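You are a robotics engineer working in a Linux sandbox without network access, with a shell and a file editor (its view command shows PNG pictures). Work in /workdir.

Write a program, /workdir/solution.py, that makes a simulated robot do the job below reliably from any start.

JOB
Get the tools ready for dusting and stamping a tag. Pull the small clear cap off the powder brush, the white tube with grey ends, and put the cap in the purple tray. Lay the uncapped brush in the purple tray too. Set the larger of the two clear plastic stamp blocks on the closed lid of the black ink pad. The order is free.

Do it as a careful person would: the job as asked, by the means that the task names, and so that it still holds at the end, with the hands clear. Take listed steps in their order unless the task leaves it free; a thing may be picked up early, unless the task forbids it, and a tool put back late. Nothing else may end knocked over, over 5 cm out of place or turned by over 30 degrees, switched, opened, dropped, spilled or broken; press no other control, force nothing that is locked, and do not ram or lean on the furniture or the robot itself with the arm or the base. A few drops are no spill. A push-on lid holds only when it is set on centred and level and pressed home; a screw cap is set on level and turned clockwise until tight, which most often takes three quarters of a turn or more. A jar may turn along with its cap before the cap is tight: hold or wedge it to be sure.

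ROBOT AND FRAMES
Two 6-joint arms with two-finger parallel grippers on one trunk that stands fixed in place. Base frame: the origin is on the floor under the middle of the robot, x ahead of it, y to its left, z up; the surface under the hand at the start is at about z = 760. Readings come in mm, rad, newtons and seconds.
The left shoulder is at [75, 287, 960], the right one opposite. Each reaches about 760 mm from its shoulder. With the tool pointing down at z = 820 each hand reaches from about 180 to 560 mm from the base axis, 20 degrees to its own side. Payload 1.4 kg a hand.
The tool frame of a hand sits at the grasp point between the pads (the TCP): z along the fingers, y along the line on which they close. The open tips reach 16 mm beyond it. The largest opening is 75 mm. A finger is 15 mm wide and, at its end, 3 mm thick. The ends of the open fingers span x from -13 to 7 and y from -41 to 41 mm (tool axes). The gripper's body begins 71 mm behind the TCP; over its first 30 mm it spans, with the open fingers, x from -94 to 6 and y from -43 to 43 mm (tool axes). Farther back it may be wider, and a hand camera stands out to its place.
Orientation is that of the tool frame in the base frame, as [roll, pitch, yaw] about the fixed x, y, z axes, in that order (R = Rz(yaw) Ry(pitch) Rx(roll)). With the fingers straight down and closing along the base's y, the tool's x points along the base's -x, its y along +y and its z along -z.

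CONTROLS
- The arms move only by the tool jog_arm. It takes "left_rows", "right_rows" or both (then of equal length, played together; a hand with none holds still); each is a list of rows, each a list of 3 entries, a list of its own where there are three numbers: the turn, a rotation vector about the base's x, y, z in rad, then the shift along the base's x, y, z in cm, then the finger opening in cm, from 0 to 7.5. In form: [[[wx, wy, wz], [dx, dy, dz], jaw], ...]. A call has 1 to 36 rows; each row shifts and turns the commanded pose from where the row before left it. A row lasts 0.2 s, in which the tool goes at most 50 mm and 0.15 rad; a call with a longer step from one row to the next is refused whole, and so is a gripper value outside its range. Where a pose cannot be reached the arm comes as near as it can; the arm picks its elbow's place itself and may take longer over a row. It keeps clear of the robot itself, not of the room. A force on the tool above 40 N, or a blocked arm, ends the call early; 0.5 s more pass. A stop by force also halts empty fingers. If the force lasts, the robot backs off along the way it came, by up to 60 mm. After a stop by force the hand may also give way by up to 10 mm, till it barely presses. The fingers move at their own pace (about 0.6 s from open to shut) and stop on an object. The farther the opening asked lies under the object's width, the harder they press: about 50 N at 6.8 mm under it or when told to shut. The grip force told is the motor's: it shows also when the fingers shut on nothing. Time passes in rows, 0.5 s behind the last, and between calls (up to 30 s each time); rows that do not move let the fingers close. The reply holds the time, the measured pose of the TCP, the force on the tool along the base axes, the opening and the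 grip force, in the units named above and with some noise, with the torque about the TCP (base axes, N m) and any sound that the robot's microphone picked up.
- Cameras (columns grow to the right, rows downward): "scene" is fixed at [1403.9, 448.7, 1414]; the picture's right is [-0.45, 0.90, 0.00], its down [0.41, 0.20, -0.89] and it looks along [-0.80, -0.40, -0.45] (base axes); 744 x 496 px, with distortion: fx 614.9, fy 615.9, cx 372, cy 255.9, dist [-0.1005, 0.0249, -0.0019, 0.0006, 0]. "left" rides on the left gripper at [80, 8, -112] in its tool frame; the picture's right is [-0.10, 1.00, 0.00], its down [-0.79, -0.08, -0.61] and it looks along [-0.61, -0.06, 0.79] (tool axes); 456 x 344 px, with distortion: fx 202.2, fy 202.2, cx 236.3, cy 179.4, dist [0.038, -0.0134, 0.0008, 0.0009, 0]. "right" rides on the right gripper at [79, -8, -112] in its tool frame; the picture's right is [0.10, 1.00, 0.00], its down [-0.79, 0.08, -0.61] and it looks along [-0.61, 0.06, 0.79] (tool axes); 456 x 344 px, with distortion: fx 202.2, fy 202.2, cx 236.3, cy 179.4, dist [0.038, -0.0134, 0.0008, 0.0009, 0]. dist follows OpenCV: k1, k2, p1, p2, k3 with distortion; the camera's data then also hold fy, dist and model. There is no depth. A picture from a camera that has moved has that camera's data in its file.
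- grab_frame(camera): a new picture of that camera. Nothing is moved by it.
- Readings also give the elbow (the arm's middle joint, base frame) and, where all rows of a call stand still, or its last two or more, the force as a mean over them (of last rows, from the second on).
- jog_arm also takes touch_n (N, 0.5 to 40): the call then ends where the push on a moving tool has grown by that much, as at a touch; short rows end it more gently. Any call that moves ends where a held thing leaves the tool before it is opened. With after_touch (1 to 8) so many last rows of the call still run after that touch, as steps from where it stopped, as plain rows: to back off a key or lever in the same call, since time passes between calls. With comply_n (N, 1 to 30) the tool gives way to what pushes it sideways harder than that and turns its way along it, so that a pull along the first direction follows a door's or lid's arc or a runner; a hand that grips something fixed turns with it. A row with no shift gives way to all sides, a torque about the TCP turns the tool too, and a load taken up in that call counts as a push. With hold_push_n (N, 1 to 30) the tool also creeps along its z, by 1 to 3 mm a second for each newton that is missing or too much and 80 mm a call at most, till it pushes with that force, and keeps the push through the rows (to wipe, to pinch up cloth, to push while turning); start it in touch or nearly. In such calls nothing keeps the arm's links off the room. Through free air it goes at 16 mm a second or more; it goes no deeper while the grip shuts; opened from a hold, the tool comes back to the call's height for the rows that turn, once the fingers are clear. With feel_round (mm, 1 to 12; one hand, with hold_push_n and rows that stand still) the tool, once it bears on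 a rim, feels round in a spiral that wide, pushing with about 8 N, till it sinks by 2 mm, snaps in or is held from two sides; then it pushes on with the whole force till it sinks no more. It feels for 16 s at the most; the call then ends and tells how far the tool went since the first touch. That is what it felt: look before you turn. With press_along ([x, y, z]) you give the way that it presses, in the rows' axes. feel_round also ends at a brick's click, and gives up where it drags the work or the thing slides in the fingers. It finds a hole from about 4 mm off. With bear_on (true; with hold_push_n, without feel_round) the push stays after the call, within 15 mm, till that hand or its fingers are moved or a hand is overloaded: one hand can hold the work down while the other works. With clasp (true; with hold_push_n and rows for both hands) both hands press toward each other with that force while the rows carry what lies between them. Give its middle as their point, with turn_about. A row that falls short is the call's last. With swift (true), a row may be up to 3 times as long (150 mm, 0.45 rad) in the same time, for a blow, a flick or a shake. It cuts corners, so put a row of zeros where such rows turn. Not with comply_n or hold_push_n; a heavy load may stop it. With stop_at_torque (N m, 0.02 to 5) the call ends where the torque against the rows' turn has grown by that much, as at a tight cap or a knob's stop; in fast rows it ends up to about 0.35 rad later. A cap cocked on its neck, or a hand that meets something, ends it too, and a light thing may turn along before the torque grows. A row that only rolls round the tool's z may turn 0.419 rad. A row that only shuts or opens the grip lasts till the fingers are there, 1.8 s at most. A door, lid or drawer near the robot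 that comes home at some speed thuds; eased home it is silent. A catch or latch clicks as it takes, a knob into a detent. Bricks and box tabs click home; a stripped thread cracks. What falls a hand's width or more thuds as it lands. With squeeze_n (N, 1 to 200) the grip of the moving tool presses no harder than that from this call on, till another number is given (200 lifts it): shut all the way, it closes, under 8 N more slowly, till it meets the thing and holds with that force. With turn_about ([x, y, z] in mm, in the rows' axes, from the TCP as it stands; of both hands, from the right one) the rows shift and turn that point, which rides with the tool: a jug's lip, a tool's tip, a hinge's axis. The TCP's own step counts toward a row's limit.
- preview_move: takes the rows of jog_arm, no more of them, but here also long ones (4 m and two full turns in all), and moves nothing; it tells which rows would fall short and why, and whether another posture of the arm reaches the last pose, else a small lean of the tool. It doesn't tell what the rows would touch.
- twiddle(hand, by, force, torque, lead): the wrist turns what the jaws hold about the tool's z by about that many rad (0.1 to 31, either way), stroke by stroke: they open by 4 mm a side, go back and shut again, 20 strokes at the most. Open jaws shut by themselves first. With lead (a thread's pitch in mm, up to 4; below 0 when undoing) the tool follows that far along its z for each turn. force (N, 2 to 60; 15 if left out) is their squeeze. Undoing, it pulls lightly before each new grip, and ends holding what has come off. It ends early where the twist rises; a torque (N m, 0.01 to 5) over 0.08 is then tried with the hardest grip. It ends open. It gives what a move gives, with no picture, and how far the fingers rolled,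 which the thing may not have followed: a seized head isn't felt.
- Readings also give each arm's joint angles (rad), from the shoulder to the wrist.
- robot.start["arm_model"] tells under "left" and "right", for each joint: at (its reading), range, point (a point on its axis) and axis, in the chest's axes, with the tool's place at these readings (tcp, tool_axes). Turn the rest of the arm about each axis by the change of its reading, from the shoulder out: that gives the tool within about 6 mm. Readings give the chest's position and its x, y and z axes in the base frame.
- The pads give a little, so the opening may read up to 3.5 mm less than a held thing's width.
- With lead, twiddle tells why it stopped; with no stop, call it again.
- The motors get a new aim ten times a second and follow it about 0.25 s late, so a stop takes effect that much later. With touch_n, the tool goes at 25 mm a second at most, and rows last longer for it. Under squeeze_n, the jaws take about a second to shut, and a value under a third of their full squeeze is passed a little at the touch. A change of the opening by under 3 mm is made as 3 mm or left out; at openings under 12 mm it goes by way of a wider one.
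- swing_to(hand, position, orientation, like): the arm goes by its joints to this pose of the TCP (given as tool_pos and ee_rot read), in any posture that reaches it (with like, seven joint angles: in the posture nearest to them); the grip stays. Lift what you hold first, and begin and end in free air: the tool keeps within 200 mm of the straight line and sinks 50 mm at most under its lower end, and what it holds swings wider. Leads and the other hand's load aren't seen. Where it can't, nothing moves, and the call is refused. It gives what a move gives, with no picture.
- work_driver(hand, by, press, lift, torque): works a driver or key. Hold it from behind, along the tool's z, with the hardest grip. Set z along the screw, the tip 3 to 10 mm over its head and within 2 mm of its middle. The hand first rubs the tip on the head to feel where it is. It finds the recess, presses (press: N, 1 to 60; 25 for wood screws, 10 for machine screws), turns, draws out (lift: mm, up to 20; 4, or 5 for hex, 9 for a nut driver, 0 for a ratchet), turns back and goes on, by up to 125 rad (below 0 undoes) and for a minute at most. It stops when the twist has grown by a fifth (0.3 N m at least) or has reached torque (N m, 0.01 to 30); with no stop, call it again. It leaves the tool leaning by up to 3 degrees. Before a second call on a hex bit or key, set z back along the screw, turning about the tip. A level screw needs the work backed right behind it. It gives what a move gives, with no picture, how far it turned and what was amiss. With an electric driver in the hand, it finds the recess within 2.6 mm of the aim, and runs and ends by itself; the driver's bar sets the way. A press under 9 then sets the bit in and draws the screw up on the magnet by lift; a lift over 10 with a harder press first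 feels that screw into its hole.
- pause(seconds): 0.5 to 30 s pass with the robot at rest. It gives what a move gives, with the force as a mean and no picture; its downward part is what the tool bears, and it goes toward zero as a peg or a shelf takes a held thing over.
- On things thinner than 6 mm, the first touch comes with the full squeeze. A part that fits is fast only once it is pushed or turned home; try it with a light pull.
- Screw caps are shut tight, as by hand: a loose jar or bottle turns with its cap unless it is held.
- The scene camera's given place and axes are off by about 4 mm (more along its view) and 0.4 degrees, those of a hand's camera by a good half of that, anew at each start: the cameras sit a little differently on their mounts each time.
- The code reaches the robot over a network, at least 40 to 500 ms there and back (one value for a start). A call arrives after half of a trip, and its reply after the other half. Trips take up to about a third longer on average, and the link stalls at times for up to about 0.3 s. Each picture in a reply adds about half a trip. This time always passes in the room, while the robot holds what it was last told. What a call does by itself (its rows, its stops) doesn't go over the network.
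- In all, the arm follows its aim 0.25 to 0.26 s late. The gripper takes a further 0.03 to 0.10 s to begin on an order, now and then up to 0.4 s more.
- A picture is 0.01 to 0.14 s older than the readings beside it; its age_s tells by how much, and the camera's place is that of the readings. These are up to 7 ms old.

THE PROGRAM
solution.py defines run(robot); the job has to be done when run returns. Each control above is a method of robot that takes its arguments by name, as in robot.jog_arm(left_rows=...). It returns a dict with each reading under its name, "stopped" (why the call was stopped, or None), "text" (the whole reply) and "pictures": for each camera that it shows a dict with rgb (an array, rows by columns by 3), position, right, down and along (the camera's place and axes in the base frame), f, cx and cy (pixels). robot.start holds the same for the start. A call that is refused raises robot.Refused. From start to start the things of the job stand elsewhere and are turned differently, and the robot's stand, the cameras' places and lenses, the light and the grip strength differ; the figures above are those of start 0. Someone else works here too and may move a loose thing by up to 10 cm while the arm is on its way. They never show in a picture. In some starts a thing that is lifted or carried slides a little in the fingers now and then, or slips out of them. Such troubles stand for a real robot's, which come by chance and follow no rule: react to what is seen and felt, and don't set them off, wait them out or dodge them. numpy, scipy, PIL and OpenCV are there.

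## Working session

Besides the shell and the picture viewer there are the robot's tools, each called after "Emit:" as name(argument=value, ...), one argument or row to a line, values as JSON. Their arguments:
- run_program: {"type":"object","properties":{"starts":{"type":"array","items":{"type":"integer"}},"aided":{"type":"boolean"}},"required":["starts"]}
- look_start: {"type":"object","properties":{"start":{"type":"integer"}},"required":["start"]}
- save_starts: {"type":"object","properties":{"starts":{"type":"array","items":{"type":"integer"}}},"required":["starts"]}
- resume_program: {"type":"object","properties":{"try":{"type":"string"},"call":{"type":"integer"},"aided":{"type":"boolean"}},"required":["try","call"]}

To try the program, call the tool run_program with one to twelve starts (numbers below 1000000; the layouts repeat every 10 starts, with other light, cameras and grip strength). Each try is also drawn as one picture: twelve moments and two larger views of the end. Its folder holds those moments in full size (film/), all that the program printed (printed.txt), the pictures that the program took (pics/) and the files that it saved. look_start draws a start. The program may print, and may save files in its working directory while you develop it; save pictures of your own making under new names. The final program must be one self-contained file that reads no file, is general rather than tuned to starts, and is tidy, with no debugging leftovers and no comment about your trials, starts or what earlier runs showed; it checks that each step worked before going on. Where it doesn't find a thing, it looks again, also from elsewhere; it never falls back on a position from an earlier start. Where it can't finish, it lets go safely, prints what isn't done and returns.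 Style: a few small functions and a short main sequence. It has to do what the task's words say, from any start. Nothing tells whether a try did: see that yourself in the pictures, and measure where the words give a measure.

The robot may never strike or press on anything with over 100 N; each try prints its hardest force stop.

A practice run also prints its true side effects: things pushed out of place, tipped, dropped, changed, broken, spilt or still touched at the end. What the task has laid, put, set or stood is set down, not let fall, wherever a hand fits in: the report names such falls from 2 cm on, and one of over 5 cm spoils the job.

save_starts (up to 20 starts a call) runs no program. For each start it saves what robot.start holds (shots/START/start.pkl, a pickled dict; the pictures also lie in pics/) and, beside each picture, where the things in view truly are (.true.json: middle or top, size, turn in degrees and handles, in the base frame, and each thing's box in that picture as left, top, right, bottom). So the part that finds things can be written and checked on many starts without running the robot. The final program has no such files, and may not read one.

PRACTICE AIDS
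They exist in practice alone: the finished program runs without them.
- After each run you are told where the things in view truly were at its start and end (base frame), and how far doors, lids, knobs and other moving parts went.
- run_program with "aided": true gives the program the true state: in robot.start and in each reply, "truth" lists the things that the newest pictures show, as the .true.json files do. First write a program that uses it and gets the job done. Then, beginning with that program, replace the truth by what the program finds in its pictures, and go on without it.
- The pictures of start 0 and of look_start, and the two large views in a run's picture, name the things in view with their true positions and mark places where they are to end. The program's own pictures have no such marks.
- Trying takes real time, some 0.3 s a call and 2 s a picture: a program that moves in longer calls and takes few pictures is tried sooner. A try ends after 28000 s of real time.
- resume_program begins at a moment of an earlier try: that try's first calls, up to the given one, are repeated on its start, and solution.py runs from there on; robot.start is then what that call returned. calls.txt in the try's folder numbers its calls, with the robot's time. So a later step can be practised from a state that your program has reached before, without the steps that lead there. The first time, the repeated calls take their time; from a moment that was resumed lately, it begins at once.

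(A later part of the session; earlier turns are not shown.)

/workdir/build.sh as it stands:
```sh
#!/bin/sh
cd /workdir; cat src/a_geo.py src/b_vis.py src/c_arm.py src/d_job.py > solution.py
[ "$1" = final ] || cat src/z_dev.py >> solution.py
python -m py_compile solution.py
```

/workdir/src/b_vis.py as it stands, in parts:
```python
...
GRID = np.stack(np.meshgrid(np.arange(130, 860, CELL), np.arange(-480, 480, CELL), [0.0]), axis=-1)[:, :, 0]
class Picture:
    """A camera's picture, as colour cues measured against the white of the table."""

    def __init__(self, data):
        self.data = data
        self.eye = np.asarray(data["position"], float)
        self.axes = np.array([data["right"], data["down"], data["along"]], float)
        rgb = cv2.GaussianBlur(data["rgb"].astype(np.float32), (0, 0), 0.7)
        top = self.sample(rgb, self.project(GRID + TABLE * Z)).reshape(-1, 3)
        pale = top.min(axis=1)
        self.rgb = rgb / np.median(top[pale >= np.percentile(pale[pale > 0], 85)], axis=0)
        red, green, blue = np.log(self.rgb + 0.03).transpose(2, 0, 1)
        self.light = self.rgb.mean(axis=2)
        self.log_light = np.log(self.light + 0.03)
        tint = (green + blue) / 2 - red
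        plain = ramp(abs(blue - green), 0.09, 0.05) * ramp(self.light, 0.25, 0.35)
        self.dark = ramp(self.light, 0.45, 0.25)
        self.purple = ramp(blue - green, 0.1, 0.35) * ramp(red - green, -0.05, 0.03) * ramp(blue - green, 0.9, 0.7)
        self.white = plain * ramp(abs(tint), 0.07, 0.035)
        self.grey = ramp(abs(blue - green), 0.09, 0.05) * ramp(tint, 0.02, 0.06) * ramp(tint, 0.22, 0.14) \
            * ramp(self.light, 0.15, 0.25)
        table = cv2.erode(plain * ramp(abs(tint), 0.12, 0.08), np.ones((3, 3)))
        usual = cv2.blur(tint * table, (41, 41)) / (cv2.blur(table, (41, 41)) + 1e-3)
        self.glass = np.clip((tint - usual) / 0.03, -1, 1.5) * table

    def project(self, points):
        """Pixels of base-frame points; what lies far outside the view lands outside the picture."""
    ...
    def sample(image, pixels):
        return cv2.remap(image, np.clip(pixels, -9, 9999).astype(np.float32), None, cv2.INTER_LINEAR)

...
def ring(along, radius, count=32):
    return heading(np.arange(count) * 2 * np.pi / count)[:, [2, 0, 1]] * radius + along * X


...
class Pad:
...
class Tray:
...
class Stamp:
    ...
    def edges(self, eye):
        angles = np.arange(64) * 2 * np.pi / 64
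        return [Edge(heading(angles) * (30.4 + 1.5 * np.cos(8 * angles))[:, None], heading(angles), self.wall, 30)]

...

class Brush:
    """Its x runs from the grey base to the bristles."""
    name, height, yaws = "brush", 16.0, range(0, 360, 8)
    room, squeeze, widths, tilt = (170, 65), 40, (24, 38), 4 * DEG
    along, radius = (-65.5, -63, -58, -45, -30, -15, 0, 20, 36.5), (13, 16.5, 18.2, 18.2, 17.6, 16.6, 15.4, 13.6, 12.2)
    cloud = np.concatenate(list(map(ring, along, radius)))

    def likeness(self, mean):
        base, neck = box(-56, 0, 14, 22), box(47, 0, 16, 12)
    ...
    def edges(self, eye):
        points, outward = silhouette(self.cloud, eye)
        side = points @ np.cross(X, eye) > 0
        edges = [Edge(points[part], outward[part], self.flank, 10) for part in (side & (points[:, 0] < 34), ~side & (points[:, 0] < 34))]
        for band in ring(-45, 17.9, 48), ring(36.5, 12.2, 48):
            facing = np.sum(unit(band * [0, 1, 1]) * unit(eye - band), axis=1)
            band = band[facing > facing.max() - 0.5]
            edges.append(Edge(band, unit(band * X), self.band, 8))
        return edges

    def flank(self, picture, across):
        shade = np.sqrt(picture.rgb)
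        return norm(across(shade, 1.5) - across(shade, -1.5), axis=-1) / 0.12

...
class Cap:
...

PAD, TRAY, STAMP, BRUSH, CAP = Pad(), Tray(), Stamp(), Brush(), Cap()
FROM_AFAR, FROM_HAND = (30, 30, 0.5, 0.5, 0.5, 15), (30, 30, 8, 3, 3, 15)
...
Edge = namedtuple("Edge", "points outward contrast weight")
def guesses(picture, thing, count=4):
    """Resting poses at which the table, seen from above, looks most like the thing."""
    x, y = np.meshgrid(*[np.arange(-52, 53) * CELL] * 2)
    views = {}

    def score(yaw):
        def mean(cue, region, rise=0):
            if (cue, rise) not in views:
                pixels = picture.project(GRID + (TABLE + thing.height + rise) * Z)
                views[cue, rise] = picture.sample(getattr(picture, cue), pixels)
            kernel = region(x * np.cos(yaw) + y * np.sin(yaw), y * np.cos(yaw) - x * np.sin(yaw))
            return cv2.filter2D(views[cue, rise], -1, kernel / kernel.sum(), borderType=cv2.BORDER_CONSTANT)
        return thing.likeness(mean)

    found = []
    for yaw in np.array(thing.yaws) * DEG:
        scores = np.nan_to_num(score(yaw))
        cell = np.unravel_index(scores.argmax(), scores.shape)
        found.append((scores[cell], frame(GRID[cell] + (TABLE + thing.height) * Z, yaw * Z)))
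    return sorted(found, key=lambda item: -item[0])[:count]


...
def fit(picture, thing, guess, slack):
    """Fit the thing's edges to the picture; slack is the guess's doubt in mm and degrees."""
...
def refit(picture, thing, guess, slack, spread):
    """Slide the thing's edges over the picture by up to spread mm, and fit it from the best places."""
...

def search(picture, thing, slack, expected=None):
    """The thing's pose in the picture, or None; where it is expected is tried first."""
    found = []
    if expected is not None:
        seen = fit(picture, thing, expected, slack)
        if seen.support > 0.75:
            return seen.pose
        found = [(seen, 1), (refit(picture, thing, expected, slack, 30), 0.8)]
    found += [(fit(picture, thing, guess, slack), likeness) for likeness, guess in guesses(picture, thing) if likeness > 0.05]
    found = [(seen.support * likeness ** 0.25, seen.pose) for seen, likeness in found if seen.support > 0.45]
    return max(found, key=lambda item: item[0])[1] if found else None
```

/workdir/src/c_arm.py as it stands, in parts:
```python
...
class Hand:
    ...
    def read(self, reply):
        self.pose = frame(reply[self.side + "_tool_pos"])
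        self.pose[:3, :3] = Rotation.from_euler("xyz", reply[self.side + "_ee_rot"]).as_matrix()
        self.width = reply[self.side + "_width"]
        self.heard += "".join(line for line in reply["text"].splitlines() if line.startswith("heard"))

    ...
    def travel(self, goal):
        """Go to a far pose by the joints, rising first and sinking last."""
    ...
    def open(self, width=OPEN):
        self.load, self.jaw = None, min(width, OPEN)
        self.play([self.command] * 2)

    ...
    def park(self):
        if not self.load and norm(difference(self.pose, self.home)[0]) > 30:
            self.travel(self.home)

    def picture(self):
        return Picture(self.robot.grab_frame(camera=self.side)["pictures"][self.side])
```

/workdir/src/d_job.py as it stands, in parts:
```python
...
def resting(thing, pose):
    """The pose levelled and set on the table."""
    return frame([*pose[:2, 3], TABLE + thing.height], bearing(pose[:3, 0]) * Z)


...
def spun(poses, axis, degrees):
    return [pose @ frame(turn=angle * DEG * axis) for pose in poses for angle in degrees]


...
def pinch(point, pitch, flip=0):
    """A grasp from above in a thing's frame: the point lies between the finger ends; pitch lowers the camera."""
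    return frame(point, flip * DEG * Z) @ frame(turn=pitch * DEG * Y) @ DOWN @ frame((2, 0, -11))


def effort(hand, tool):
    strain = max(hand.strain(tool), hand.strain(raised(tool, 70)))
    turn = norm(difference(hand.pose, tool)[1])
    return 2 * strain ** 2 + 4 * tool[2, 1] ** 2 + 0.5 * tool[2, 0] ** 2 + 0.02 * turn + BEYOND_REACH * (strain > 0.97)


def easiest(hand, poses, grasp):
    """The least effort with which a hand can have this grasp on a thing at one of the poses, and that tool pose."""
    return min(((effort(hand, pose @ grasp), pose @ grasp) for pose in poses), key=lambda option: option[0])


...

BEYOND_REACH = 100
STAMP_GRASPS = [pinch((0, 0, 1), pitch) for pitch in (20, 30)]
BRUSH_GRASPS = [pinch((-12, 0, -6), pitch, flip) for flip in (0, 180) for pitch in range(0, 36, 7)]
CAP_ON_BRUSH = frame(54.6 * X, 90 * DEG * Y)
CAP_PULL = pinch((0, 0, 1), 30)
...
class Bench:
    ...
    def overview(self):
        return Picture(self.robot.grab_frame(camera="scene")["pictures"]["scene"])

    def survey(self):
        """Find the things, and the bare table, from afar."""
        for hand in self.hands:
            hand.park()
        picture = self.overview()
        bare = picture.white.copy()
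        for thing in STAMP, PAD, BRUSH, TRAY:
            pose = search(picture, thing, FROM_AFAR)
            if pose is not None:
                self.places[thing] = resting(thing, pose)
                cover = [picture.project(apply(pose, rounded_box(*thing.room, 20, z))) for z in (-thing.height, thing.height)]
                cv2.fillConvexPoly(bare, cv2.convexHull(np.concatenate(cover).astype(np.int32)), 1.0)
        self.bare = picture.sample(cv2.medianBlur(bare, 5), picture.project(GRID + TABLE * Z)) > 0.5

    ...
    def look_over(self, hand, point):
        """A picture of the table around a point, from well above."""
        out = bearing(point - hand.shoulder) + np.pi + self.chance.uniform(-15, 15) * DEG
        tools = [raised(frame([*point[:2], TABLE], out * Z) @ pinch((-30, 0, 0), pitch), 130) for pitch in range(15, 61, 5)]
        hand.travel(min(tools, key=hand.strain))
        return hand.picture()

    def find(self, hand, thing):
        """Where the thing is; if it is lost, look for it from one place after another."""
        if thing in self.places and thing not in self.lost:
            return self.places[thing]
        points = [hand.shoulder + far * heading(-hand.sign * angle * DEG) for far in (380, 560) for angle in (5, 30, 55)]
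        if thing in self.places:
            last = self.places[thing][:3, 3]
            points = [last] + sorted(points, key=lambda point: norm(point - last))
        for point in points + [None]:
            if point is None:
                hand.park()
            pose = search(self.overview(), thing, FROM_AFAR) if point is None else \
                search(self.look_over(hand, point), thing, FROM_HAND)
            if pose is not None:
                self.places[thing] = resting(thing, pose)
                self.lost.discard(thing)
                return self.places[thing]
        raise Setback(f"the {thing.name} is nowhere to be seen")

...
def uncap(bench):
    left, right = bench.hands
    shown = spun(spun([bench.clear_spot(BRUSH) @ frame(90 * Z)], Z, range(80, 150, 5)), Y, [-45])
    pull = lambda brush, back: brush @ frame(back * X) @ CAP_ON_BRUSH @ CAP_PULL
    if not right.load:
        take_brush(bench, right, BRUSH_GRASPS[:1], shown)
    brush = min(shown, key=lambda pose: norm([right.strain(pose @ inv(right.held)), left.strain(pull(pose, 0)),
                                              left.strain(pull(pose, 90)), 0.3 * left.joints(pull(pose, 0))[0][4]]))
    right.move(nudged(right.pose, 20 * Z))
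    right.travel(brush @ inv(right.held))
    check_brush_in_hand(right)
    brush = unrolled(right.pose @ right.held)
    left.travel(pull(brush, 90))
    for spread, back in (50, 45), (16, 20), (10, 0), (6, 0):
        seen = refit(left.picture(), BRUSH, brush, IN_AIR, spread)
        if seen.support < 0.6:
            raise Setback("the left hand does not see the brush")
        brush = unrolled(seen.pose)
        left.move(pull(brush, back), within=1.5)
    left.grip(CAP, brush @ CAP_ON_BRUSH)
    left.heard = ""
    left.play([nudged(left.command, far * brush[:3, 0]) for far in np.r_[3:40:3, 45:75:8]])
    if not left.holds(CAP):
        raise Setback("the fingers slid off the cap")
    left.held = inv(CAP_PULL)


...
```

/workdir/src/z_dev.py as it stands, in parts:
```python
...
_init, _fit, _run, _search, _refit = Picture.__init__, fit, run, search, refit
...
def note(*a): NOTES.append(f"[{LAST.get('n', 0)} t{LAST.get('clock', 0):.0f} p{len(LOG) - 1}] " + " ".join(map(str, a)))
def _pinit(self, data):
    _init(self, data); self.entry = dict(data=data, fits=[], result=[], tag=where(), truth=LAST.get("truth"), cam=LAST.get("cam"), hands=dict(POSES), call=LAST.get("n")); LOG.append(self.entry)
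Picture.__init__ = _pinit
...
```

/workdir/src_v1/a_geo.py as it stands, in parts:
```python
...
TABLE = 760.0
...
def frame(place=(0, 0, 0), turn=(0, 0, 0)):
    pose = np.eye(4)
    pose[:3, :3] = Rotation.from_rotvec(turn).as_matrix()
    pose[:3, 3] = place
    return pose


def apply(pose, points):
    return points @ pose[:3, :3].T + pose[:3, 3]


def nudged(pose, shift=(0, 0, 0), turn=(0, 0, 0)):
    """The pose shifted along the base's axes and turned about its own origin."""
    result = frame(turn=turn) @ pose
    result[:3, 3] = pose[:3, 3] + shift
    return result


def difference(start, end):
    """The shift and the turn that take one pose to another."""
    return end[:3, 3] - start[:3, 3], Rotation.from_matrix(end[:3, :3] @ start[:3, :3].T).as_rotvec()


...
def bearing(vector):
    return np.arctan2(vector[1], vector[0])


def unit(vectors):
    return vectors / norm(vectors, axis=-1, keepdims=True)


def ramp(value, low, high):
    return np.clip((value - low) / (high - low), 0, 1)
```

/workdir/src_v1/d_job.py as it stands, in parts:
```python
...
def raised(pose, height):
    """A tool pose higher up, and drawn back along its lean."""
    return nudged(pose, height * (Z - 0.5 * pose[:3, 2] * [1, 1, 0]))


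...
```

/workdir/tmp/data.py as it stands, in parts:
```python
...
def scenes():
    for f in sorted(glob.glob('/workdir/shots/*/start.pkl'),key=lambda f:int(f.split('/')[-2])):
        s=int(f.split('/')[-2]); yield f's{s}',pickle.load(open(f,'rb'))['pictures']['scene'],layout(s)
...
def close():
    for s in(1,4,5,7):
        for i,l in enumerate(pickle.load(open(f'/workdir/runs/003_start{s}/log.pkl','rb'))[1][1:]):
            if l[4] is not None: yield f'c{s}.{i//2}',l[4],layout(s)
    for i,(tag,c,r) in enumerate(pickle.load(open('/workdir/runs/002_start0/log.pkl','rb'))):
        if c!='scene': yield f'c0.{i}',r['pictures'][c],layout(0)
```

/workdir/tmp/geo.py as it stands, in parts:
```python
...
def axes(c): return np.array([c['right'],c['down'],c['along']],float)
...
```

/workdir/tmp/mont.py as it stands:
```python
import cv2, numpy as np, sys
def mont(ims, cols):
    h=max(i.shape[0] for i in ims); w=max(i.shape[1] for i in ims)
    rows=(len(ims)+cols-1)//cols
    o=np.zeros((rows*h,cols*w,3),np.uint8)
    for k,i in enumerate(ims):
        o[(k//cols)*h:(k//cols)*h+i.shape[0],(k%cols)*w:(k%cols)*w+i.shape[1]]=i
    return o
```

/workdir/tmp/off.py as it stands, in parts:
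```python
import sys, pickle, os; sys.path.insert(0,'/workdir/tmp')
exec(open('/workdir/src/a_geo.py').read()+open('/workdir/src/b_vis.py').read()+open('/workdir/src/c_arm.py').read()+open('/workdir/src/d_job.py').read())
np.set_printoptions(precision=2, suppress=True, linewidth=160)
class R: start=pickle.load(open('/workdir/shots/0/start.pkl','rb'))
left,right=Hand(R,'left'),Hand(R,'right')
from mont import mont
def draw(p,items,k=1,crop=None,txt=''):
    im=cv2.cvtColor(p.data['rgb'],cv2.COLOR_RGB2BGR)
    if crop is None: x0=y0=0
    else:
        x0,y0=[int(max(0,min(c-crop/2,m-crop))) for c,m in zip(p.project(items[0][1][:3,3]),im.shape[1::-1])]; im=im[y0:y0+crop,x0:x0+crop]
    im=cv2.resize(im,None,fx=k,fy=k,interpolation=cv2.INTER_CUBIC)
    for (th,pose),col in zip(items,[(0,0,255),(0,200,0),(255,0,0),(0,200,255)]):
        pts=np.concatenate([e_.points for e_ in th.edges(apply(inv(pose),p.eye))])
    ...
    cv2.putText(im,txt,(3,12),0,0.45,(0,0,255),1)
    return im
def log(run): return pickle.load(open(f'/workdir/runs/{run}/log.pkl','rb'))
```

```bash
cd /workdir && grep touch runs/008_start0/notes.txt; cut -c1-230 runs/008_start1/notes.txt | head -48; echo; cut -c1-330 runs/008_start2/notes.txt | head -42
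```

```text
[33 t46 p6] touch right [(4.7, 1.8), (4.3, 5.8), (3.3, 12.2)] lag 9.5 [-0.7 -0.4  3.3]
[102 t135 p20] touch left [(9.0, 0.8), (-2.4, 0.4), (-0.1, -2.2), (-2.4, 3.3), (-2.6, 2.4)] lag 11.6 [ 0.9 -0.4 -2.6]
[120 t160 p22] touch right [(10.8, 1.0), (7.5, 1.2), (6.0, 0.8), (2.1, -0.2), (-0.9, 0.9), (-4.0, 0.1), (-4.8, 2.7), (-6.2, 4.6), (-7.5, 6.6)] lag 14.7 [ 0.6  1.4 -7.5]
[155 t211 p30] touch left [(4.8, 0.5), (3.1, 1.5), (-1.1, 0.5), (-2.4, 3.0), (-2.3, 2.7)] lag 12.4 [ 0.9 -0.3 -2.3]
[3 t8 p0] search scene large stamp [ 248. -143.  766.] 0.94 
[3 t8 p0] search scene ink pad [ 355. -204.  768.] 0.99 
[3 t8 p0] search scene brush [ 538. -151.  776.] 0.86 
[3 t8 p0] search scene tray [680.  92. 774.] 0.82 
[6 t18 p1] search right large stamp [ 255. -137.  768.] 0.82 [6.3 5.4 1.6]
[8 t20 p2] search right large stamp [ 255. -136.  769.] 0.58 [0.4 1.2 1.1]
[10 t22 p3] search right large stamp None 0.00 
[10 t22 p3] SETBACK the large stamp is not where it was set_stamp/pick/approach/see
[16 t32 p4] search right large stamp [ 516. -136.  770.] 0.46 
[18 t37 p5] search right large stamp None 0.00 
[18 t37 p5] SETBACK the large stamp is not where it was set_stamp/pick/approach/see
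[21 t42 p6] search right large stamp None 0.00 
[23 t45 p7] search right large stamp None 0.00 
[25 t48 p8] search right large stamp None 0.00 
[27 t51 p9] search right large stamp None 0.00 
[29 t55 p10] search right large stamp None 0.00 
[31 t60 p11] search right large stamp None 0.00 
[33 t63 p12] search right large stamp None 0.00 
[35 t69 p13] search scene large stamp [ 249. -143.  766.] 1.00 
[37 t77 p14] search right large stamp [ 254. -137.  770.] 0.84 [5.3 5.4 3.7]
[39 t78 p15] search right large stamp [ 256. -137.  770.] 0.78 [ 1.9  0.6 -0.3]
[43 t82 p16] search right large stamp [ 256. -135.  770.] 0.91 [-0.5  1.9 -0. ]
[50 t93 p17] grip right large stamp 59.7
[54 t99 p18] search right ink pad [ 359. -197.  766.] 1.00 [ 3.6  7.1 -2.1]
[58 t103 p19] search right ink pad [ 359. -196.  767.] 0.95 [0.3 1.6 0.9]
[64 t111 p19] touch right [(5.1, 0.7), (5.1, 3.4), (4.8, 8.7)] lag 13.0 [-0.  -2.5  4.8]
[73 t127 p21] search right brush [ 538. -143.  772.] 0.92 [-0.1  8.3 -4. ]
[77 t132 p22] search right brush [ 539. -143.  773.] 0.92 [ 0.8 -0.   1.2]
[79 t133 p23] search right brush [ 540. -144.  774.] 0.89 [ 0.7 -0.4  0.4]
[87 t144 p24] grip right brush 30.4
[90 t148 p25] refit right brush 0.73 [-2.   1.5 -0.1] 6 deg
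[94 t160 p26] refit right brush 0.84 [-0.9  0.5 -2.4] 2 deg
[96 t168 p27] refit left brush 0.61 [-10.1  -7.8   7. ] 4 deg
[101 t174 p28] refit left brush 0.80 [3.  2.3 0.4] 1 deg
[105 t177 p29] refit left brush 0.83 [-1.6 -1.9 -0.7] 1 deg
[108 t180 p30] refit left brush 0.86 [ 0.2  1.6 -0.3] 0 deg
[113 t188 p31] grip left cap 20.1
[114 t192 p31] SOUND ['heard: pop']
[117 t201 p32] search left tray [691.  96. 774.] 0.81 [10.5  4.1 -0.1]
[122 t206 p33] search left tray [691.  92. 774.] 0.71 [ 0.9 -3.8  0.5]
[129 t215 p33] touch left [(4.9, 1.1), (3.2, 0.7), (2.9, 2.7)] lag 15.5 [ 2.7 -2.6  2.9]
[136 t227 p35] refit right brush 0.82 [-2.   1.6 -3.8] 3 deg
[147 t251 p35] touch right [(11.5, 1.0), (5.5, -0.3), (5.9, 0.3), (1.9, -0.6), (1.0, 1.3), (-0.1, 3.7)] lag 11.5 [-0.6 -1.9 -0.1]
[155 t269 p36] search left brush [442. -30. 777.] 0.66 [-2.4 -4.   0.6]
[157 t274 p37] search left brush [442. -29. 775.] 0.48 [ 0.2  1.1 -1.3]
[159 t277 p38] search left brush None 0.00 
[159 t277 p38] SETBACK the brush is not where it was stow_brush/take_brush/pick/approach/see
[165 t288 p39] search left brush [ 746. -201.  781.] 0.65 

[3 t7 p0] search scene large stamp [405. -71. 766.] 0.89 
[3 t7 p0] search scene ink pad [ 374. -182.  768.] 0.98 
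[3 t7 p0] search scene brush [ 565. -119.  776.] 0.57 
[3 t7 p0] search scene tray [642. 234. 774.] 0.84 
[6 t16 p1] search right large stamp [394. -72. 773.] 0.68 [-11.   -0.3   6.6]
[8 t19 p2] search right large stamp [396. -74. 771.] 0.90 [ 2.  -2.  -2.1]
[10 t22 p3] search right large stamp [397. -74. 771.] 0.96 [ 0.4 -0.6 -0.2]
[18 t31 p4] grip right large stamp 59.1
[19 t33 p4] STOP jog_arm stopped in row 4 (right hand): the held thing left the tool; the commanded pose is now the measured one set_stamp/pick/move {'left': ([269.2, 379.7, 950.8], [3.134, 0.002, -3.138], 74.9), 'right': ([393.5, -81.0, 823.4], [3.131, 0.361, -1.785], 31.1)}
[19 t33 p4] SETBACK the right hand stopped in row 4 (right hand): the held thing left the tool; the commanded pose is now the measured one set_stamp/pick/move
[28 t44 p5] search right large stamp None 0.00 
[30 t46 p6] search right large stamp [ 540. -102.  774.] 0.49 
[32 t49 p7] search right large stamp None 0.00 
[32 t49 p7] SETBACK the large stamp is not where it was set_stamp/pick/approach/see
[35 t53 p8] search right large stamp None 0.00 
[37 t55 p9] search right large stamp None 0.00 
[39 t59 p10] search right large stamp None 0.00 
[41 t62 p11] search right large stamp None 0.00 
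[43 t65 p12] search right large stamp [393. -81. 769.] 0.62 
[45 t69 p13] search right large stamp [391. -77. 771.] 0.92 [-2.1  3.3  4.6]
[47 t71 p14] search right large stamp [392. -79. 770.] 0.96 [ 0.9 -1.3 -0.7]
[49 t72 p15] search right large stamp [464. -61. 770.] 0.98 [72.7 17.3 -0.2]
[49 t72 p15] SETBACK the large stamp has moved set_stamp/pick/approach
[55 t80 p16] search right large stamp [464. -62. 771.] 0.95 [-0.8 -0.3  4.6]
[57 t81 p17] search right large stamp [463. -62. 771.] 0.90 [-0.5 -0.2 -0.4]
[59 t82 p18] search right large stamp [464. -62. 770.] 0.95 [ 1. -0. -1.]
[66 t89 p19] grip right large stamp 59.1
[70 t95 p20] search right ink pad [ 362. -188.  768.] 0.93 [-12.4  -6.3  -0.5]
[72 t96 p21] search right ink pad [ 360. -189.  769.] 0.92 [-1.9 -0.6  1.1]
[79 t102 p21] touch right [(4.4, 1.4), (1.7, -0.8), (0.9, 5.0), (0.6, 7.5)] lag 9.0 [-0.1 -0.   0.6]
[87 t116 p23] search right brush [ 543. -132.  774.] 0.94 [-22.1 -12.7  -2.3]
[90 t120 p24] search right brush [ 544. -134.  775.] 0.92 [ 0.7 -1.8  1.1]
[95 t124 p25] search right brush [ 544. -133.  776.] 0.89 [-0.6  0.7  1.5]
[103 t132 p26] grip right brush 30.4
[106 t135 p27] refit right brush 0.81 [-2.2  3.4 -7.3] 7 deg
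[110 t146 p28] refit right brush 0.76 [-0.9 -1.2  0.6] 4 deg
[112 t152 p29] refit left brush 0.51 [-27.3 -36.8  17.8] 6 deg
[112 t152 p29] SETBACK the left hand does not see the brush uncap
[116 t156 p30] refit right brush 0.77 [ 0.3  1.  -2.1] 2 deg
[118 t158 p31] refit left brush 0.44 [-23.9 -35.5   7.1] 7 deg
[118 t158 p31] SETBACK the left hand does not see the brush uncap
[122 t163 p32] refit right brush 0.75 [0.7 0.1 1.2] 1 deg
```

```bash
cd /workdir && rm -f tmp/m0.png tmp/m1.png; OMP_NUM_THREADS=1 python tmp/show.py 008_start1 "[1,2,3,4,6,8,36,37,38]" 3 m0;  OMP_NUM_THREADS=1 python tmp/show.py 008_start2 "[5,6,12,27,29,31]" 3 m1
```

```text
40
38
```

View /workdir/tmp/m0.png

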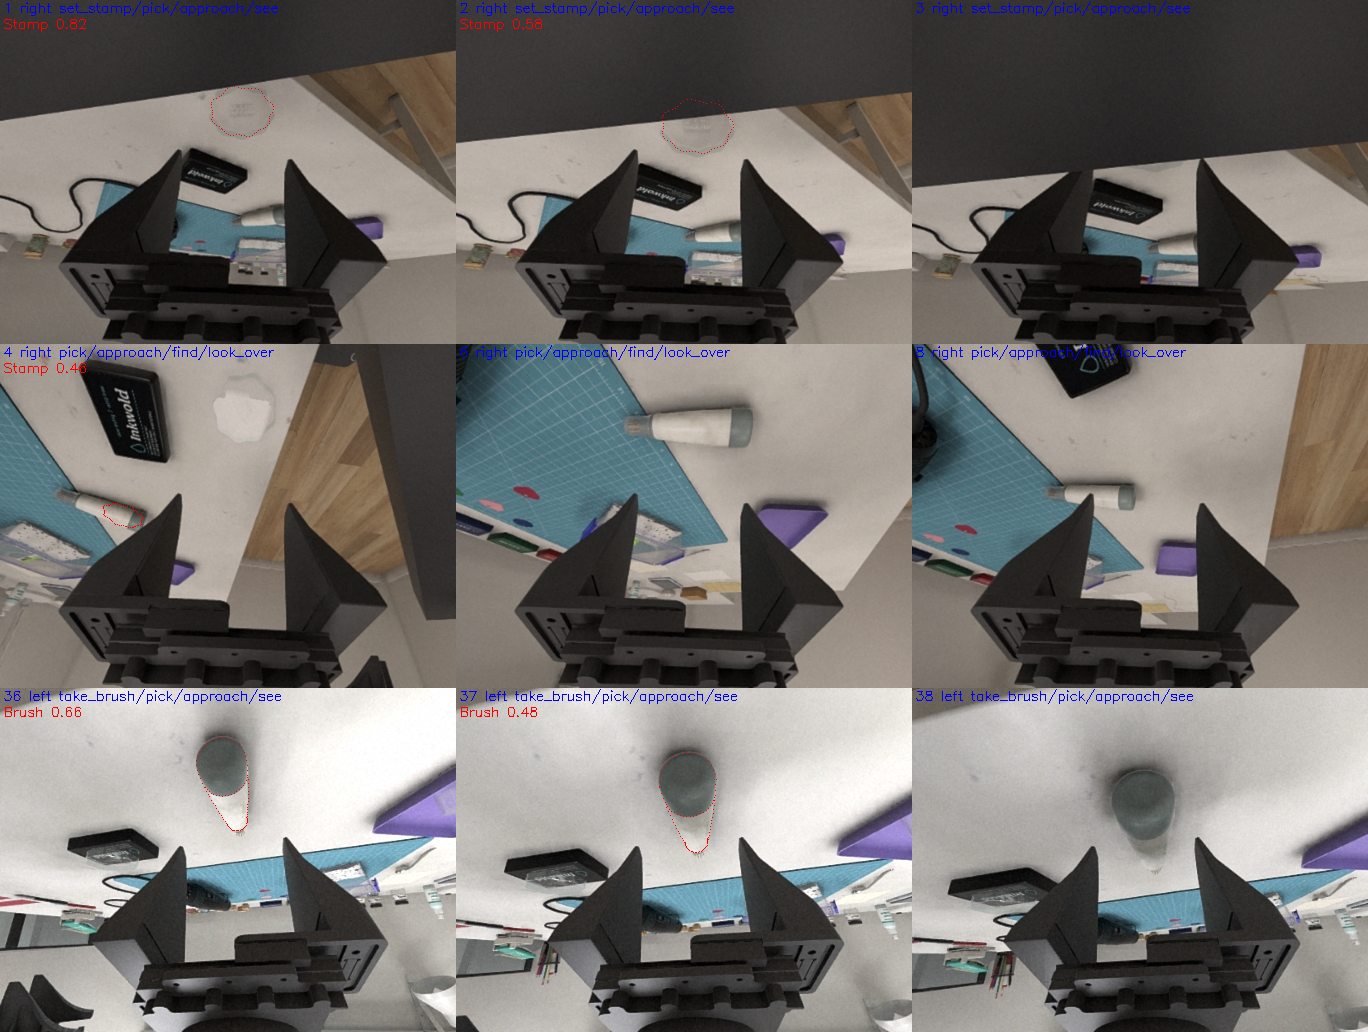

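View /workdir/tmp/m1.png

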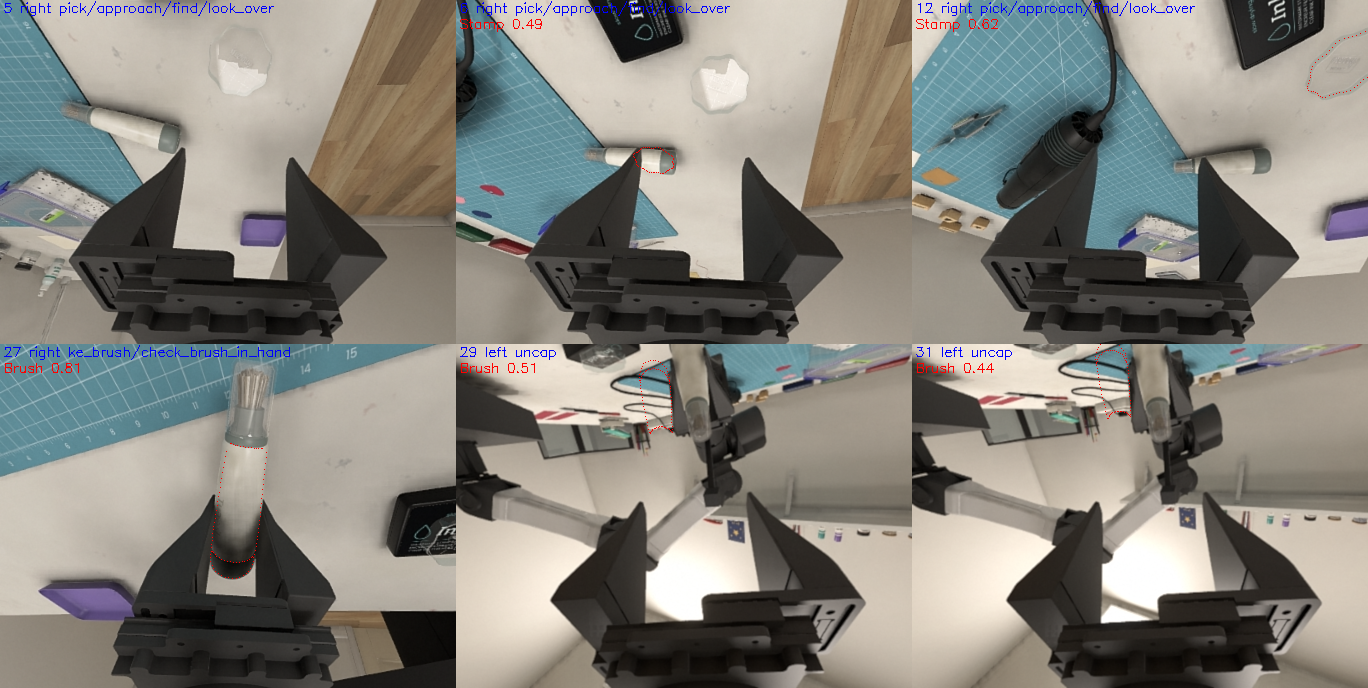

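```bash
cd /workdir && cat > tmp/t1.py <<'EOF'
exec(open('/workdir/tmp/off.py').read())
L=log('008_start1')
rows=[]
for i in (1,2,3):
    p=Picture(L[i]['data']); col=p.light[:,236]; r=np.argmax(col>0.5)
    d=p.data; ray=unit(p.axes[0]*(236-d['cx'])/d['f']+p.axes[1]*(r-d['cy'])/d['fy']+p.axes[2])
    print(p.eye,ray,r, [ (z,round((p.eye+ray*(z-p.eye[2])/ray[2])[0])) for z in (800,820,840,860)], L[i]['hands']['right'])
import data
# draw candidate beam box in scene pictures
ims=[]
for n,c,T in list(data.scenes())[:2]:
    p=Picture(c); im=cv2.cvtColor(c['rgb'],cv2.COLOR_RGB2BGR)
    for x,z,col in ((150,850,(0,0,255)),(150,800,(0,255,0)),(100,850,(255,0,0))):
        for u in p.project(np.array([[x,y,z] for y in range(-400,401,20)],float)): cv2.circle(im,tuple(int(v) for v in u),1,col,-1)
    ims.append(im[:330,200:])
cv2.imwrite('tmp/m0.png',mont(ims,2))
EOF
rm tmp/m0.png; python tmp/t1.py
```

```text
[ 120.  -107.3  933.2] [ 0.53 -0.14 -0.84] 86 [(800, 203), (820, 191), (840, 178), (860, 166)] ([229.6, -134.5, 854.5], [3.129, 0.349, 2.815], 75.0)
[ 133.3 -108.4  903.4] [ 0.62 -0.17 -0.77] 118 [(800, 216), (820, 200), (840, 184), (860, 168)] ([241.7, -135.1, 823.0], [-3.14, 0.332, 2.831], 75.0)
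[ 140.  -101.3  885.7] [ 0.75 -0.24 -0.62] 164 [(800, 243), (820, 219), (840, 195), (860, 171)] ([245.4, -134.0, 803.5], [-3.126, 0.318, 2.782], 75.0)
```

View /workdir/tmp/m0.png

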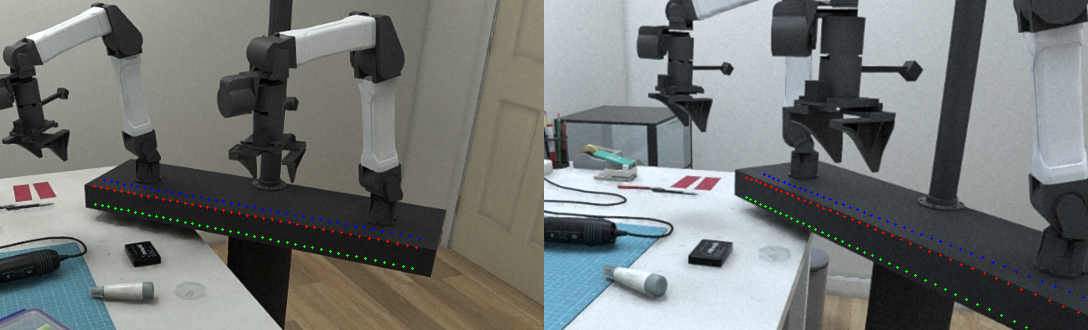

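```bash
cd /workdir && cat > tmp/t1.py <<'EOF'
exec(open('/workdir/tmp/off.py').read())
ims=[]
for r in ('008_start0','008_start1','008_start2'):
    for i,e in enumerate(log(r)):
        if e['tag'] in ('set_stamp','stow_cap','stow_brush'):
            im=cv2.cvtColor(e['data']['rgb'],cv2.COLOR_RGB2BGR)[0:200,110:370]
            ims.append(cv2.resize(im,None,fx=2,fy=2,interpolation=cv2.INTER_CUBIC)); print(r,i,e['tag'])
cv2.imwrite('tmp/m0.png',mont(ims,3))
EOF
rm tmp/m0.png; python tmp/t1.py
```

```text
008_start0 7 set_stamp
008_start0 21 stow_cap
008_start0 31 stow_brush
008_start1 20 set_stamp
008_start1 34 stow_cap
008_start2 22 set_stamp
```

View /workdir/tmp/m0.png

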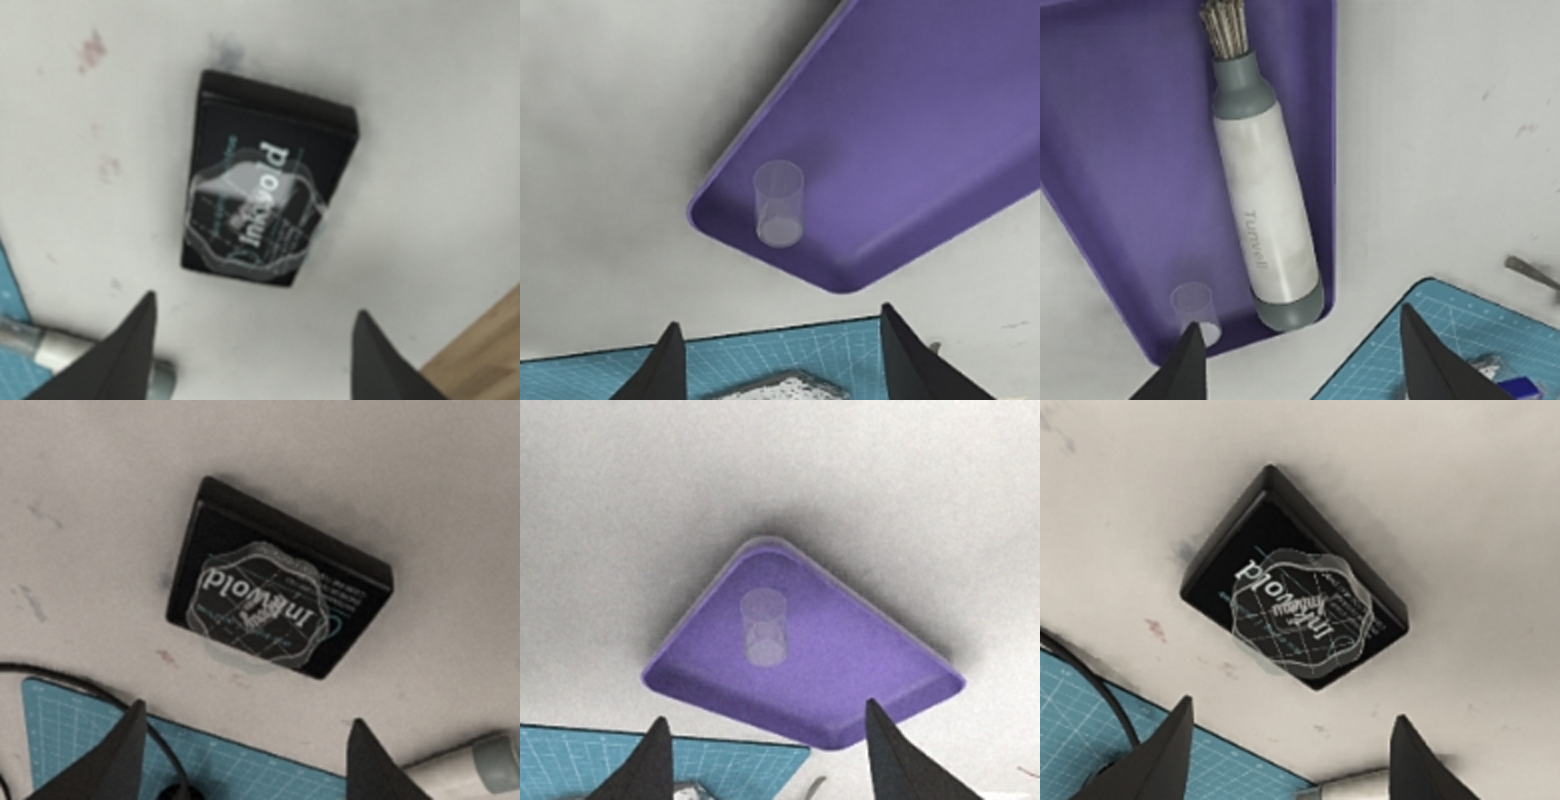

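```bash
cd /workdir && python - <<'EOF'
s=open('src/b_vis.py').read()
s=s.replace("(30.4 + 1.5 * np.cos(8 * angles))","(31.2 + 1.5 * np.cos(8 * angles))")
a=s.index('''        side = points @ np.cross(X, eye) > 0'''); b=s.index("    def flank(")
s=s[:a]+'''        base, tube, side = points[:, 0] < -45, abs(points[:, 0] + 5) < 39, points @ np.cross(X, eye) > 0
        edges = [Edge(points[part], outward[part], self.flank, 8) for part in (base, tube & side, tube & ~side)]
        for band in ring(-45, 17.9, 48), ring(36.5, 12.2, 48):
            facing = np.sum(unit(band * [0, 1, 1]) * unit(eye - band), axis=1)
            band = band[facing > facing.max() / 3]
            edges.append(Edge(band, unit(band * X), self.band, 8))
        return [edge for edge in edges if len(edge.points) > 2]

'''+s[b:]
a=s.index("def search(picture")
s=s[:a]+'''def search(picture, thing, slack, expected=None):
    """The thing's pose in the picture, or None; less proof is asked where it is expected."""
    found = []
    if expected is not None:
        seen = fit(picture, thing, expected, slack)
        if seen.support > 0.75:
            return seen.pose
        for seen in seen, refit(picture, thing, expected, slack, 30):
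            found.append((seen.support + (0.3 if norm(difference(expected, seen.pose)[0]) < 6 else 0.1), seen.pose))
    for likeness, guess in guesses(picture, thing):
        seen = fit(picture, thing, guess, slack)
        found.append((seen.support * ramp(likeness, -0.2, 0.3), seen.pose))
    merit, pose = max(found, key=lambda item: item[0])
    return pose if merit > 0.55 else None
'''
s=s.replace('''class Brush:''','''class StampOnLid(Stamp):
    def wall(self, picture, across):
        beside = np.maximum(across(picture.light, -4), across(picture.light, 4))
        return (across(picture.light, 0) - beside) / 0.08


class Brush:''')
s=s.replace("PAD, TRAY, STAMP, BRUSH, CAP = Pad(), Tray(), Stamp(), Brush(), Cap()","PAD, TRAY, STAMP, STAMP_ON_LID, BRUSH, CAP = Pad(), Tray(), Stamp(), StampOnLid(), Brush(), Cap()")
open('src/b_vis.py','w').write(s)

s=open('src/d_job.py').read()
s=s.replace('''    strain = max(hand.strain(tool), hand.strain(raised(tool, 70)))
    turn = norm(difference(hand.pose, tool)[1])
    return 2 * strain ** 2 + 4 * tool[2, 1] ** 2 + 0.5 * tool[2, 0] ** 2 + 0.02 * turn + BEYOND_REACH * (strain > 0.97)
''','''    """The cost of a tool pose: strain, lean, nearness to the robot's chest, and the turn to get there."""
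    strain = max(hand.strain(tool), hand.strain(raised(tool, 70)))
    crowding = ramp(apply(tool, HAND_CORNERS)[:, 0].min(), CHEST_FRONT + 60, CHEST_FRONT + 10)
    lean, turn = 4 * tool[2, 1] ** 2 + 0.5 * tool[2, 0] ** 2, norm(difference(hand.pose, tool)[1])
    return 2 * strain ** 2 + 4 * crowding ** 2 + lean + 0.02 * turn + BEYOND_REACH * (strain > 0.97)
''')
s=s.replace('''BEYOND_REACH = 100
''','''BEYOND_REACH, CHEST_FRONT = 100, 165
HAND_CORNERS = np.array([(95, 0, -112), (-94, 43, -71), (-94, -43, -71)])
''')
s=s.replace("STAMP_GRASPS = [pinch((0, 0, 1), pitch)","STAMP_GRASPS = [pinch((0, 0, 2), pitch)")
a=s.index("        out = bearing(point - hand.shoulder)"); b=s.index("        return hand.picture()")
s=s[:a]+'''        ways = spun([frame([*point[:2], TABLE])], Z, self.chance.uniform(0, 360, 24))
        hand.travel(min((easiest(hand, ways, view) for view in LOOKOUTS), key=lambda option: option[0])[1])
'''+s[b:]
s=s.replace('''CAP_ON_BRUSH =''','''LOOKOUTS = [pinch((70, 0, 130), 30), pinch((160, 0, 140), 45)]
CAP_ON_BRUSH =''')
a=s.index("        for point in points + [None]:"); b=s.index("            if pose is not None:\n                self.places[thing] = resting(thing, pose)\n                self.lost")
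s=s[:a]+'''        for point in points[:1] + [None] + points[1:]:
            if point is None:
                hand.park()
            pose = search(self.overview(), thing, FROM_AFAR) if point is None else \\
                search(self.look_over(hand, point), thing, FROM_HAND)
'''+s[b:]
s=s.replace("    pull = lambda brush, back: brush @ frame(back * X) @ CAP_ON_BRUSH @ CAP_PULL","    pull = lambda brush, back: brush @ CAP_ON_BRUSH @ CAP_PULL @ frame(-back * Z)")
s=s.replace("left.strain(pull(pose, 90)), 0.3","left.strain(pull(pose, 80)), 0.3")
s=s.replace('''    left.travel(pull(brush, 90))
    for spread, back in (50, 45), (16, 20), (10, 0), (6, 0):''','''    left.travel(nudged(pull(brush, 75), bench.chance.uniform(-8, 8, 3)))
    for spread, back in (50, 40), (16, 15), (10, 0), (6, 0):''')
s=s.replace("        if seen.support < 0.6:","        if seen.support < 0.55:")
open('src/d_job.py','w').write(s)
EOF
./build.sh; cat > tmp/t1.py <<'EOF'
exec(open('/workdir/tmp/off.py').read())
for r,i,th in [('008_start1',36,BRUSH),('008_start1',37,BRUSH),('008_start1',38,BRUSH),('008_start1',39,BRUSH),('008_start1',4,STAMP),('008_start2',6,STAMP),('008_start2',12,STAMP)]:
    e=log(r)[i]; p=Picture(e['data']); ex=e['result'][0][1]
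    x=search(p,th,FROM_HAND,ex); print(r,i,None if x is None else x[:3,3], None if ex is None else round(fit(p,th,ex,FROM_HAND).support,2), [(round(l,2),round(fit(p,th,g,FROM_HAND).support,2)) for l,g in guesses(p,th)])
for r,i in [('008_start0',7),('008_start1',20),('008_start2',22),('008_start0',8)]:
    L=log(r); e=L[i]; p=Picture(e['data']); pad=search(p,PAD,FROM_HAND,L[i-1 if i!=8 else 6]['result'][0][2])
    s=refit(p,STAMP_ON_LID,pad@frame(19*Z),(10,10,1,1,1,15),20); print(r,s.support,(inv(pad)@s.pose)[:3,3])
for r,i in [('008_start0',5),('008_start1',1),('008_start1',4),('008_start2',6)]:
    L=log(r); e=L[i]; p=Picture(e['data']); pad=search(p,PAD,FROM_HAND)
    if pad is None: continue
    s=refit(p,STAMP_ON_LID,pad@frame(19*Z),(10,10,1,1,1,15),20); print('empty',r,s.support,(inv(pad)@s.pose)[:3,3])
EOF
OMP_NUM_THREADS=1 python tmp/t1.py
```

```text
008_start1 36 [442.26 -30.78 776.28] 0.72 [(np.float32(0.74), np.float32(0.61)), (np.float32(0.72), np.float32(0.46)), (np.float32(0.72), np.float32(0.52)), (np.float32(0.7), np.float32(0.57))]
008_start1 37 [442.39 -29.16 775.45] 0.47 [(np.float32(0.52), np.float32(0.18)), (np.float32(0.5), np.float32(0.48)), (np.float32(0.5), np.float32(0.68)), (np.float32(0.49), np.float32(0.69))]
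008_start1 38 [442.51 -28.65 771.12] 0.4 [(np.float32(0.77), np.float32(0.24)), (np.float32(0.76), np.float32(0.26)), (np.float32(0.68), np.float32(0.31)), (np.float32(0.63), np.float32(0.31))]
008_start1 39 [ 739.28 -196.44  783.84] None [(np.float32(0.71), np.float32(0.67)), (np.float32(0.71), np.float32(0.59)), (np.float32(0.6), np.float32(0.6)), (np.float32(0.6), np.float32(0.38))]
008_start1 4 None None [(np.float32(0.25), np.float32(0.46)), (np.float32(0.23), np.float32(0.32)), (np.float32(0.22), np.float32(0.21))]
008_start2 6 None None [(np.float32(0.24), np.float32(0.31)), (np.float32(0.22), np.float32(0.44)), (np.float32(0.13), np.float32(0.34))]
008_start2 12 [393.92 -75.75 764.12] None [(np.float32(0.4), np.float32(0.64)), (np.float32(0.4), np.float32(0.43)), (np.float32(0.39), np.float32(0.5))]
008_start0 0.45794877 [12.72  4.39  1.32]
008_start1 0.54540944 [-5.56 -2.71 20.73]
008_start2 0.53445494 [ 4.87 -2.75  8.  ]
008_start0 0.41413134 [-4.84  6.6  13.73]
empty 008_start0 0.3016975 [ 23.87 -11.27  19.14]
empty 008_start1 0.37327322 [ -0.99 -13.97  16.35]
empty 008_start1 0.2512358 [  4.86 -12.45  -2.4 ]
```

```bash
cd /workdir && python - <<'EOF'
s=open('src/b_vis.py').read()
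a=s.index("class StampOnLid"); b=s.index("class Brush:")
s=s[:a]+s[b:]
s=s.replace("PAD, TRAY, STAMP, STAMP_ON_LID, BRUSH, CAP = Pad(), Tray(), Stamp(), StampOnLid(), Brush(), Cap()","PAD, TRAY, STAMP, BRUSH, CAP = Pad(), Tray(), Stamp(), Brush(), Cap()")
s=s.replace('''    def __init__(self, data):
        self.data = data
''','''    def __init__(self, data, sight=np.inf):
        self.data, self.sight = data, sight
''')
s=s.replace('''        scores = np.nan_to_num(score(yaw))
''','''        scores = np.nan_to_num(score(yaw)) * (norm(GRID + TABLE * Z - picture.eye, axis=2) < picture.sight)
''')
s+='''

def stamp_on_lid(picture, pad):
    """The stamp's pose if its wall shows as a pale ring on the black lid, else None."""
    face = np.zeros_like(picture.light)
    cv2.fillConvexPoly(face, cv2.convexHull(picture.project(apply(pad, PAD.cloud * 0.93)).astype(np.int32)), 1.0)
    pale = cv2.dilate(picture.light, np.ones((3, 3))) > np.percentile(picture.light[face > 0], 15) + 0.1
    centres = np.array(list(product(range(-40, 41, 2), range(-26, 27, 2), [PAD.top + STAMP.height])))
    pixels = picture.project(apply(pad, centres[:, None] + STAMP.edges(None)[0].points))
    on_face = picture.sample(face, pixels)
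    share = (picture.sample(np.float32(pale), pixels) * on_face).sum(axis=1) / (on_face.sum(axis=1) + 6)
    print(round(share.max(), 2), centres[share.argmax()])
    return pad @ frame(centres[share.argmax()]) if share.max() > 0.7 else None
'''
open('src/b_vis.py','w').write(s)
s=open('src/c_arm.py').read()
s=s.replace('''["pictures"][self.side])''','''["pictures"][self.side], sight=480)''')
open('src/c_arm.py','w').write(s)
s=open('src/z_dev.py').read()
s=s.replace('''def _pinit(self, data):
    _init(self, data);''','''def _pinit(self, data, **k):
    _init(self, data, **k);''')
open('src/z_dev.py','w').write(s)
EOF
cat > tmp/t1.py <<'EOF'
exec(open('/workdir/tmp/off.py').read())
for r,i in [('008_start0',7),('008_start1',20),('008_start2',22),('008_start0',8),('008_start0',12),('008_start0',14),('008_start0',5),('008_start1',1),('008_start1',4),('008_start2',6),('008_start2',0),('008_start1',0)]:
    L=log(r); e=L[i]; p=Picture(e['data']); pad=search(p,PAD,FROM_HAND)
    print(r,i,e['tag'],end=' ')
    if pad is None: print(); continue
    stamp_on_lid(p,pad)
EOF
OMP_NUM_THREADS=1 python tmp/t1.py
```

```text
008_start0 7 set_stamp 
008_start1 20 set_stamp 0.88 [-4. -6. 15.]
008_start2 22 set_stamp 0.9 [ 2.  2. 15.]
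008_start0 8 uncap/take_brush/pick/approach/see 0.89 [-2.  0. 15.]
008_start0 12 uncap/take_brush/check_brush_in_hand 0.85 [ 4. 10. 15.]
008_start0 14 uncap 
008_start0 5 set_stamp/approach/see 0.84 [18.  0. 15.]
008_start1 1 set_stamp/pick/approach/see 0.85 [ 6. -8. 15.]
008_start1 4 set_stamp/pick/approach/find/look_over 0.67 [-20.  16.  15.]
008_start2 6 set_stamp/pick/approach/find/look_over 
008_start2 0 survey/overview 0.91 [22. -4. 15.]
008_start1 0 survey/overview 0.91 [10.  8. 15.]
```

```bash
cd /workdir && cat > tmp/t1.py <<'EOF'
exec(open('/workdir/tmp/off.py').read())
ims=[]
for r,i,j in [('008_start0',7,6),('008_start1',20,19),('008_start2',22,21),('008_start1',4,0),('003_start1',0,0),('003_start4',0,0)]:
    if r.startswith('003'):
        import data
        c=[c for n,c,T in data.close() if n.startswith('c'+r[-1]) and search(Picture(c,330),PAD,FROM_HAND) is not None][0]; p=Picture(c); pad=search(p,PAD,FROM_HAND)
    else:
        L=log(r); e=L[i]; p=Picture(e['data']); pad=search(p,PAD,FROM_HAND,L[j]['result'][0][2] if j else None)
    g=np.stack(np.meshgrid(np.arange(-55,55,.33),np.arange(-42,42,.33),[15.]),-1)[:,:,0]
    v=p.sample(p.light,p.project(apply(pad,g)))
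    ims.append(cv2.applyColorMap(np.uint8(np.clip(v/0.4,0,1)*255),cv2.COLORMAP_JET))
cv2.imwrite('tmp/m0.png',mont(ims,3))
EOF
rm tmp/m0.png; OMP_NUM_THREADS=1 python tmp/t1.py
```

```text
(no output)
```

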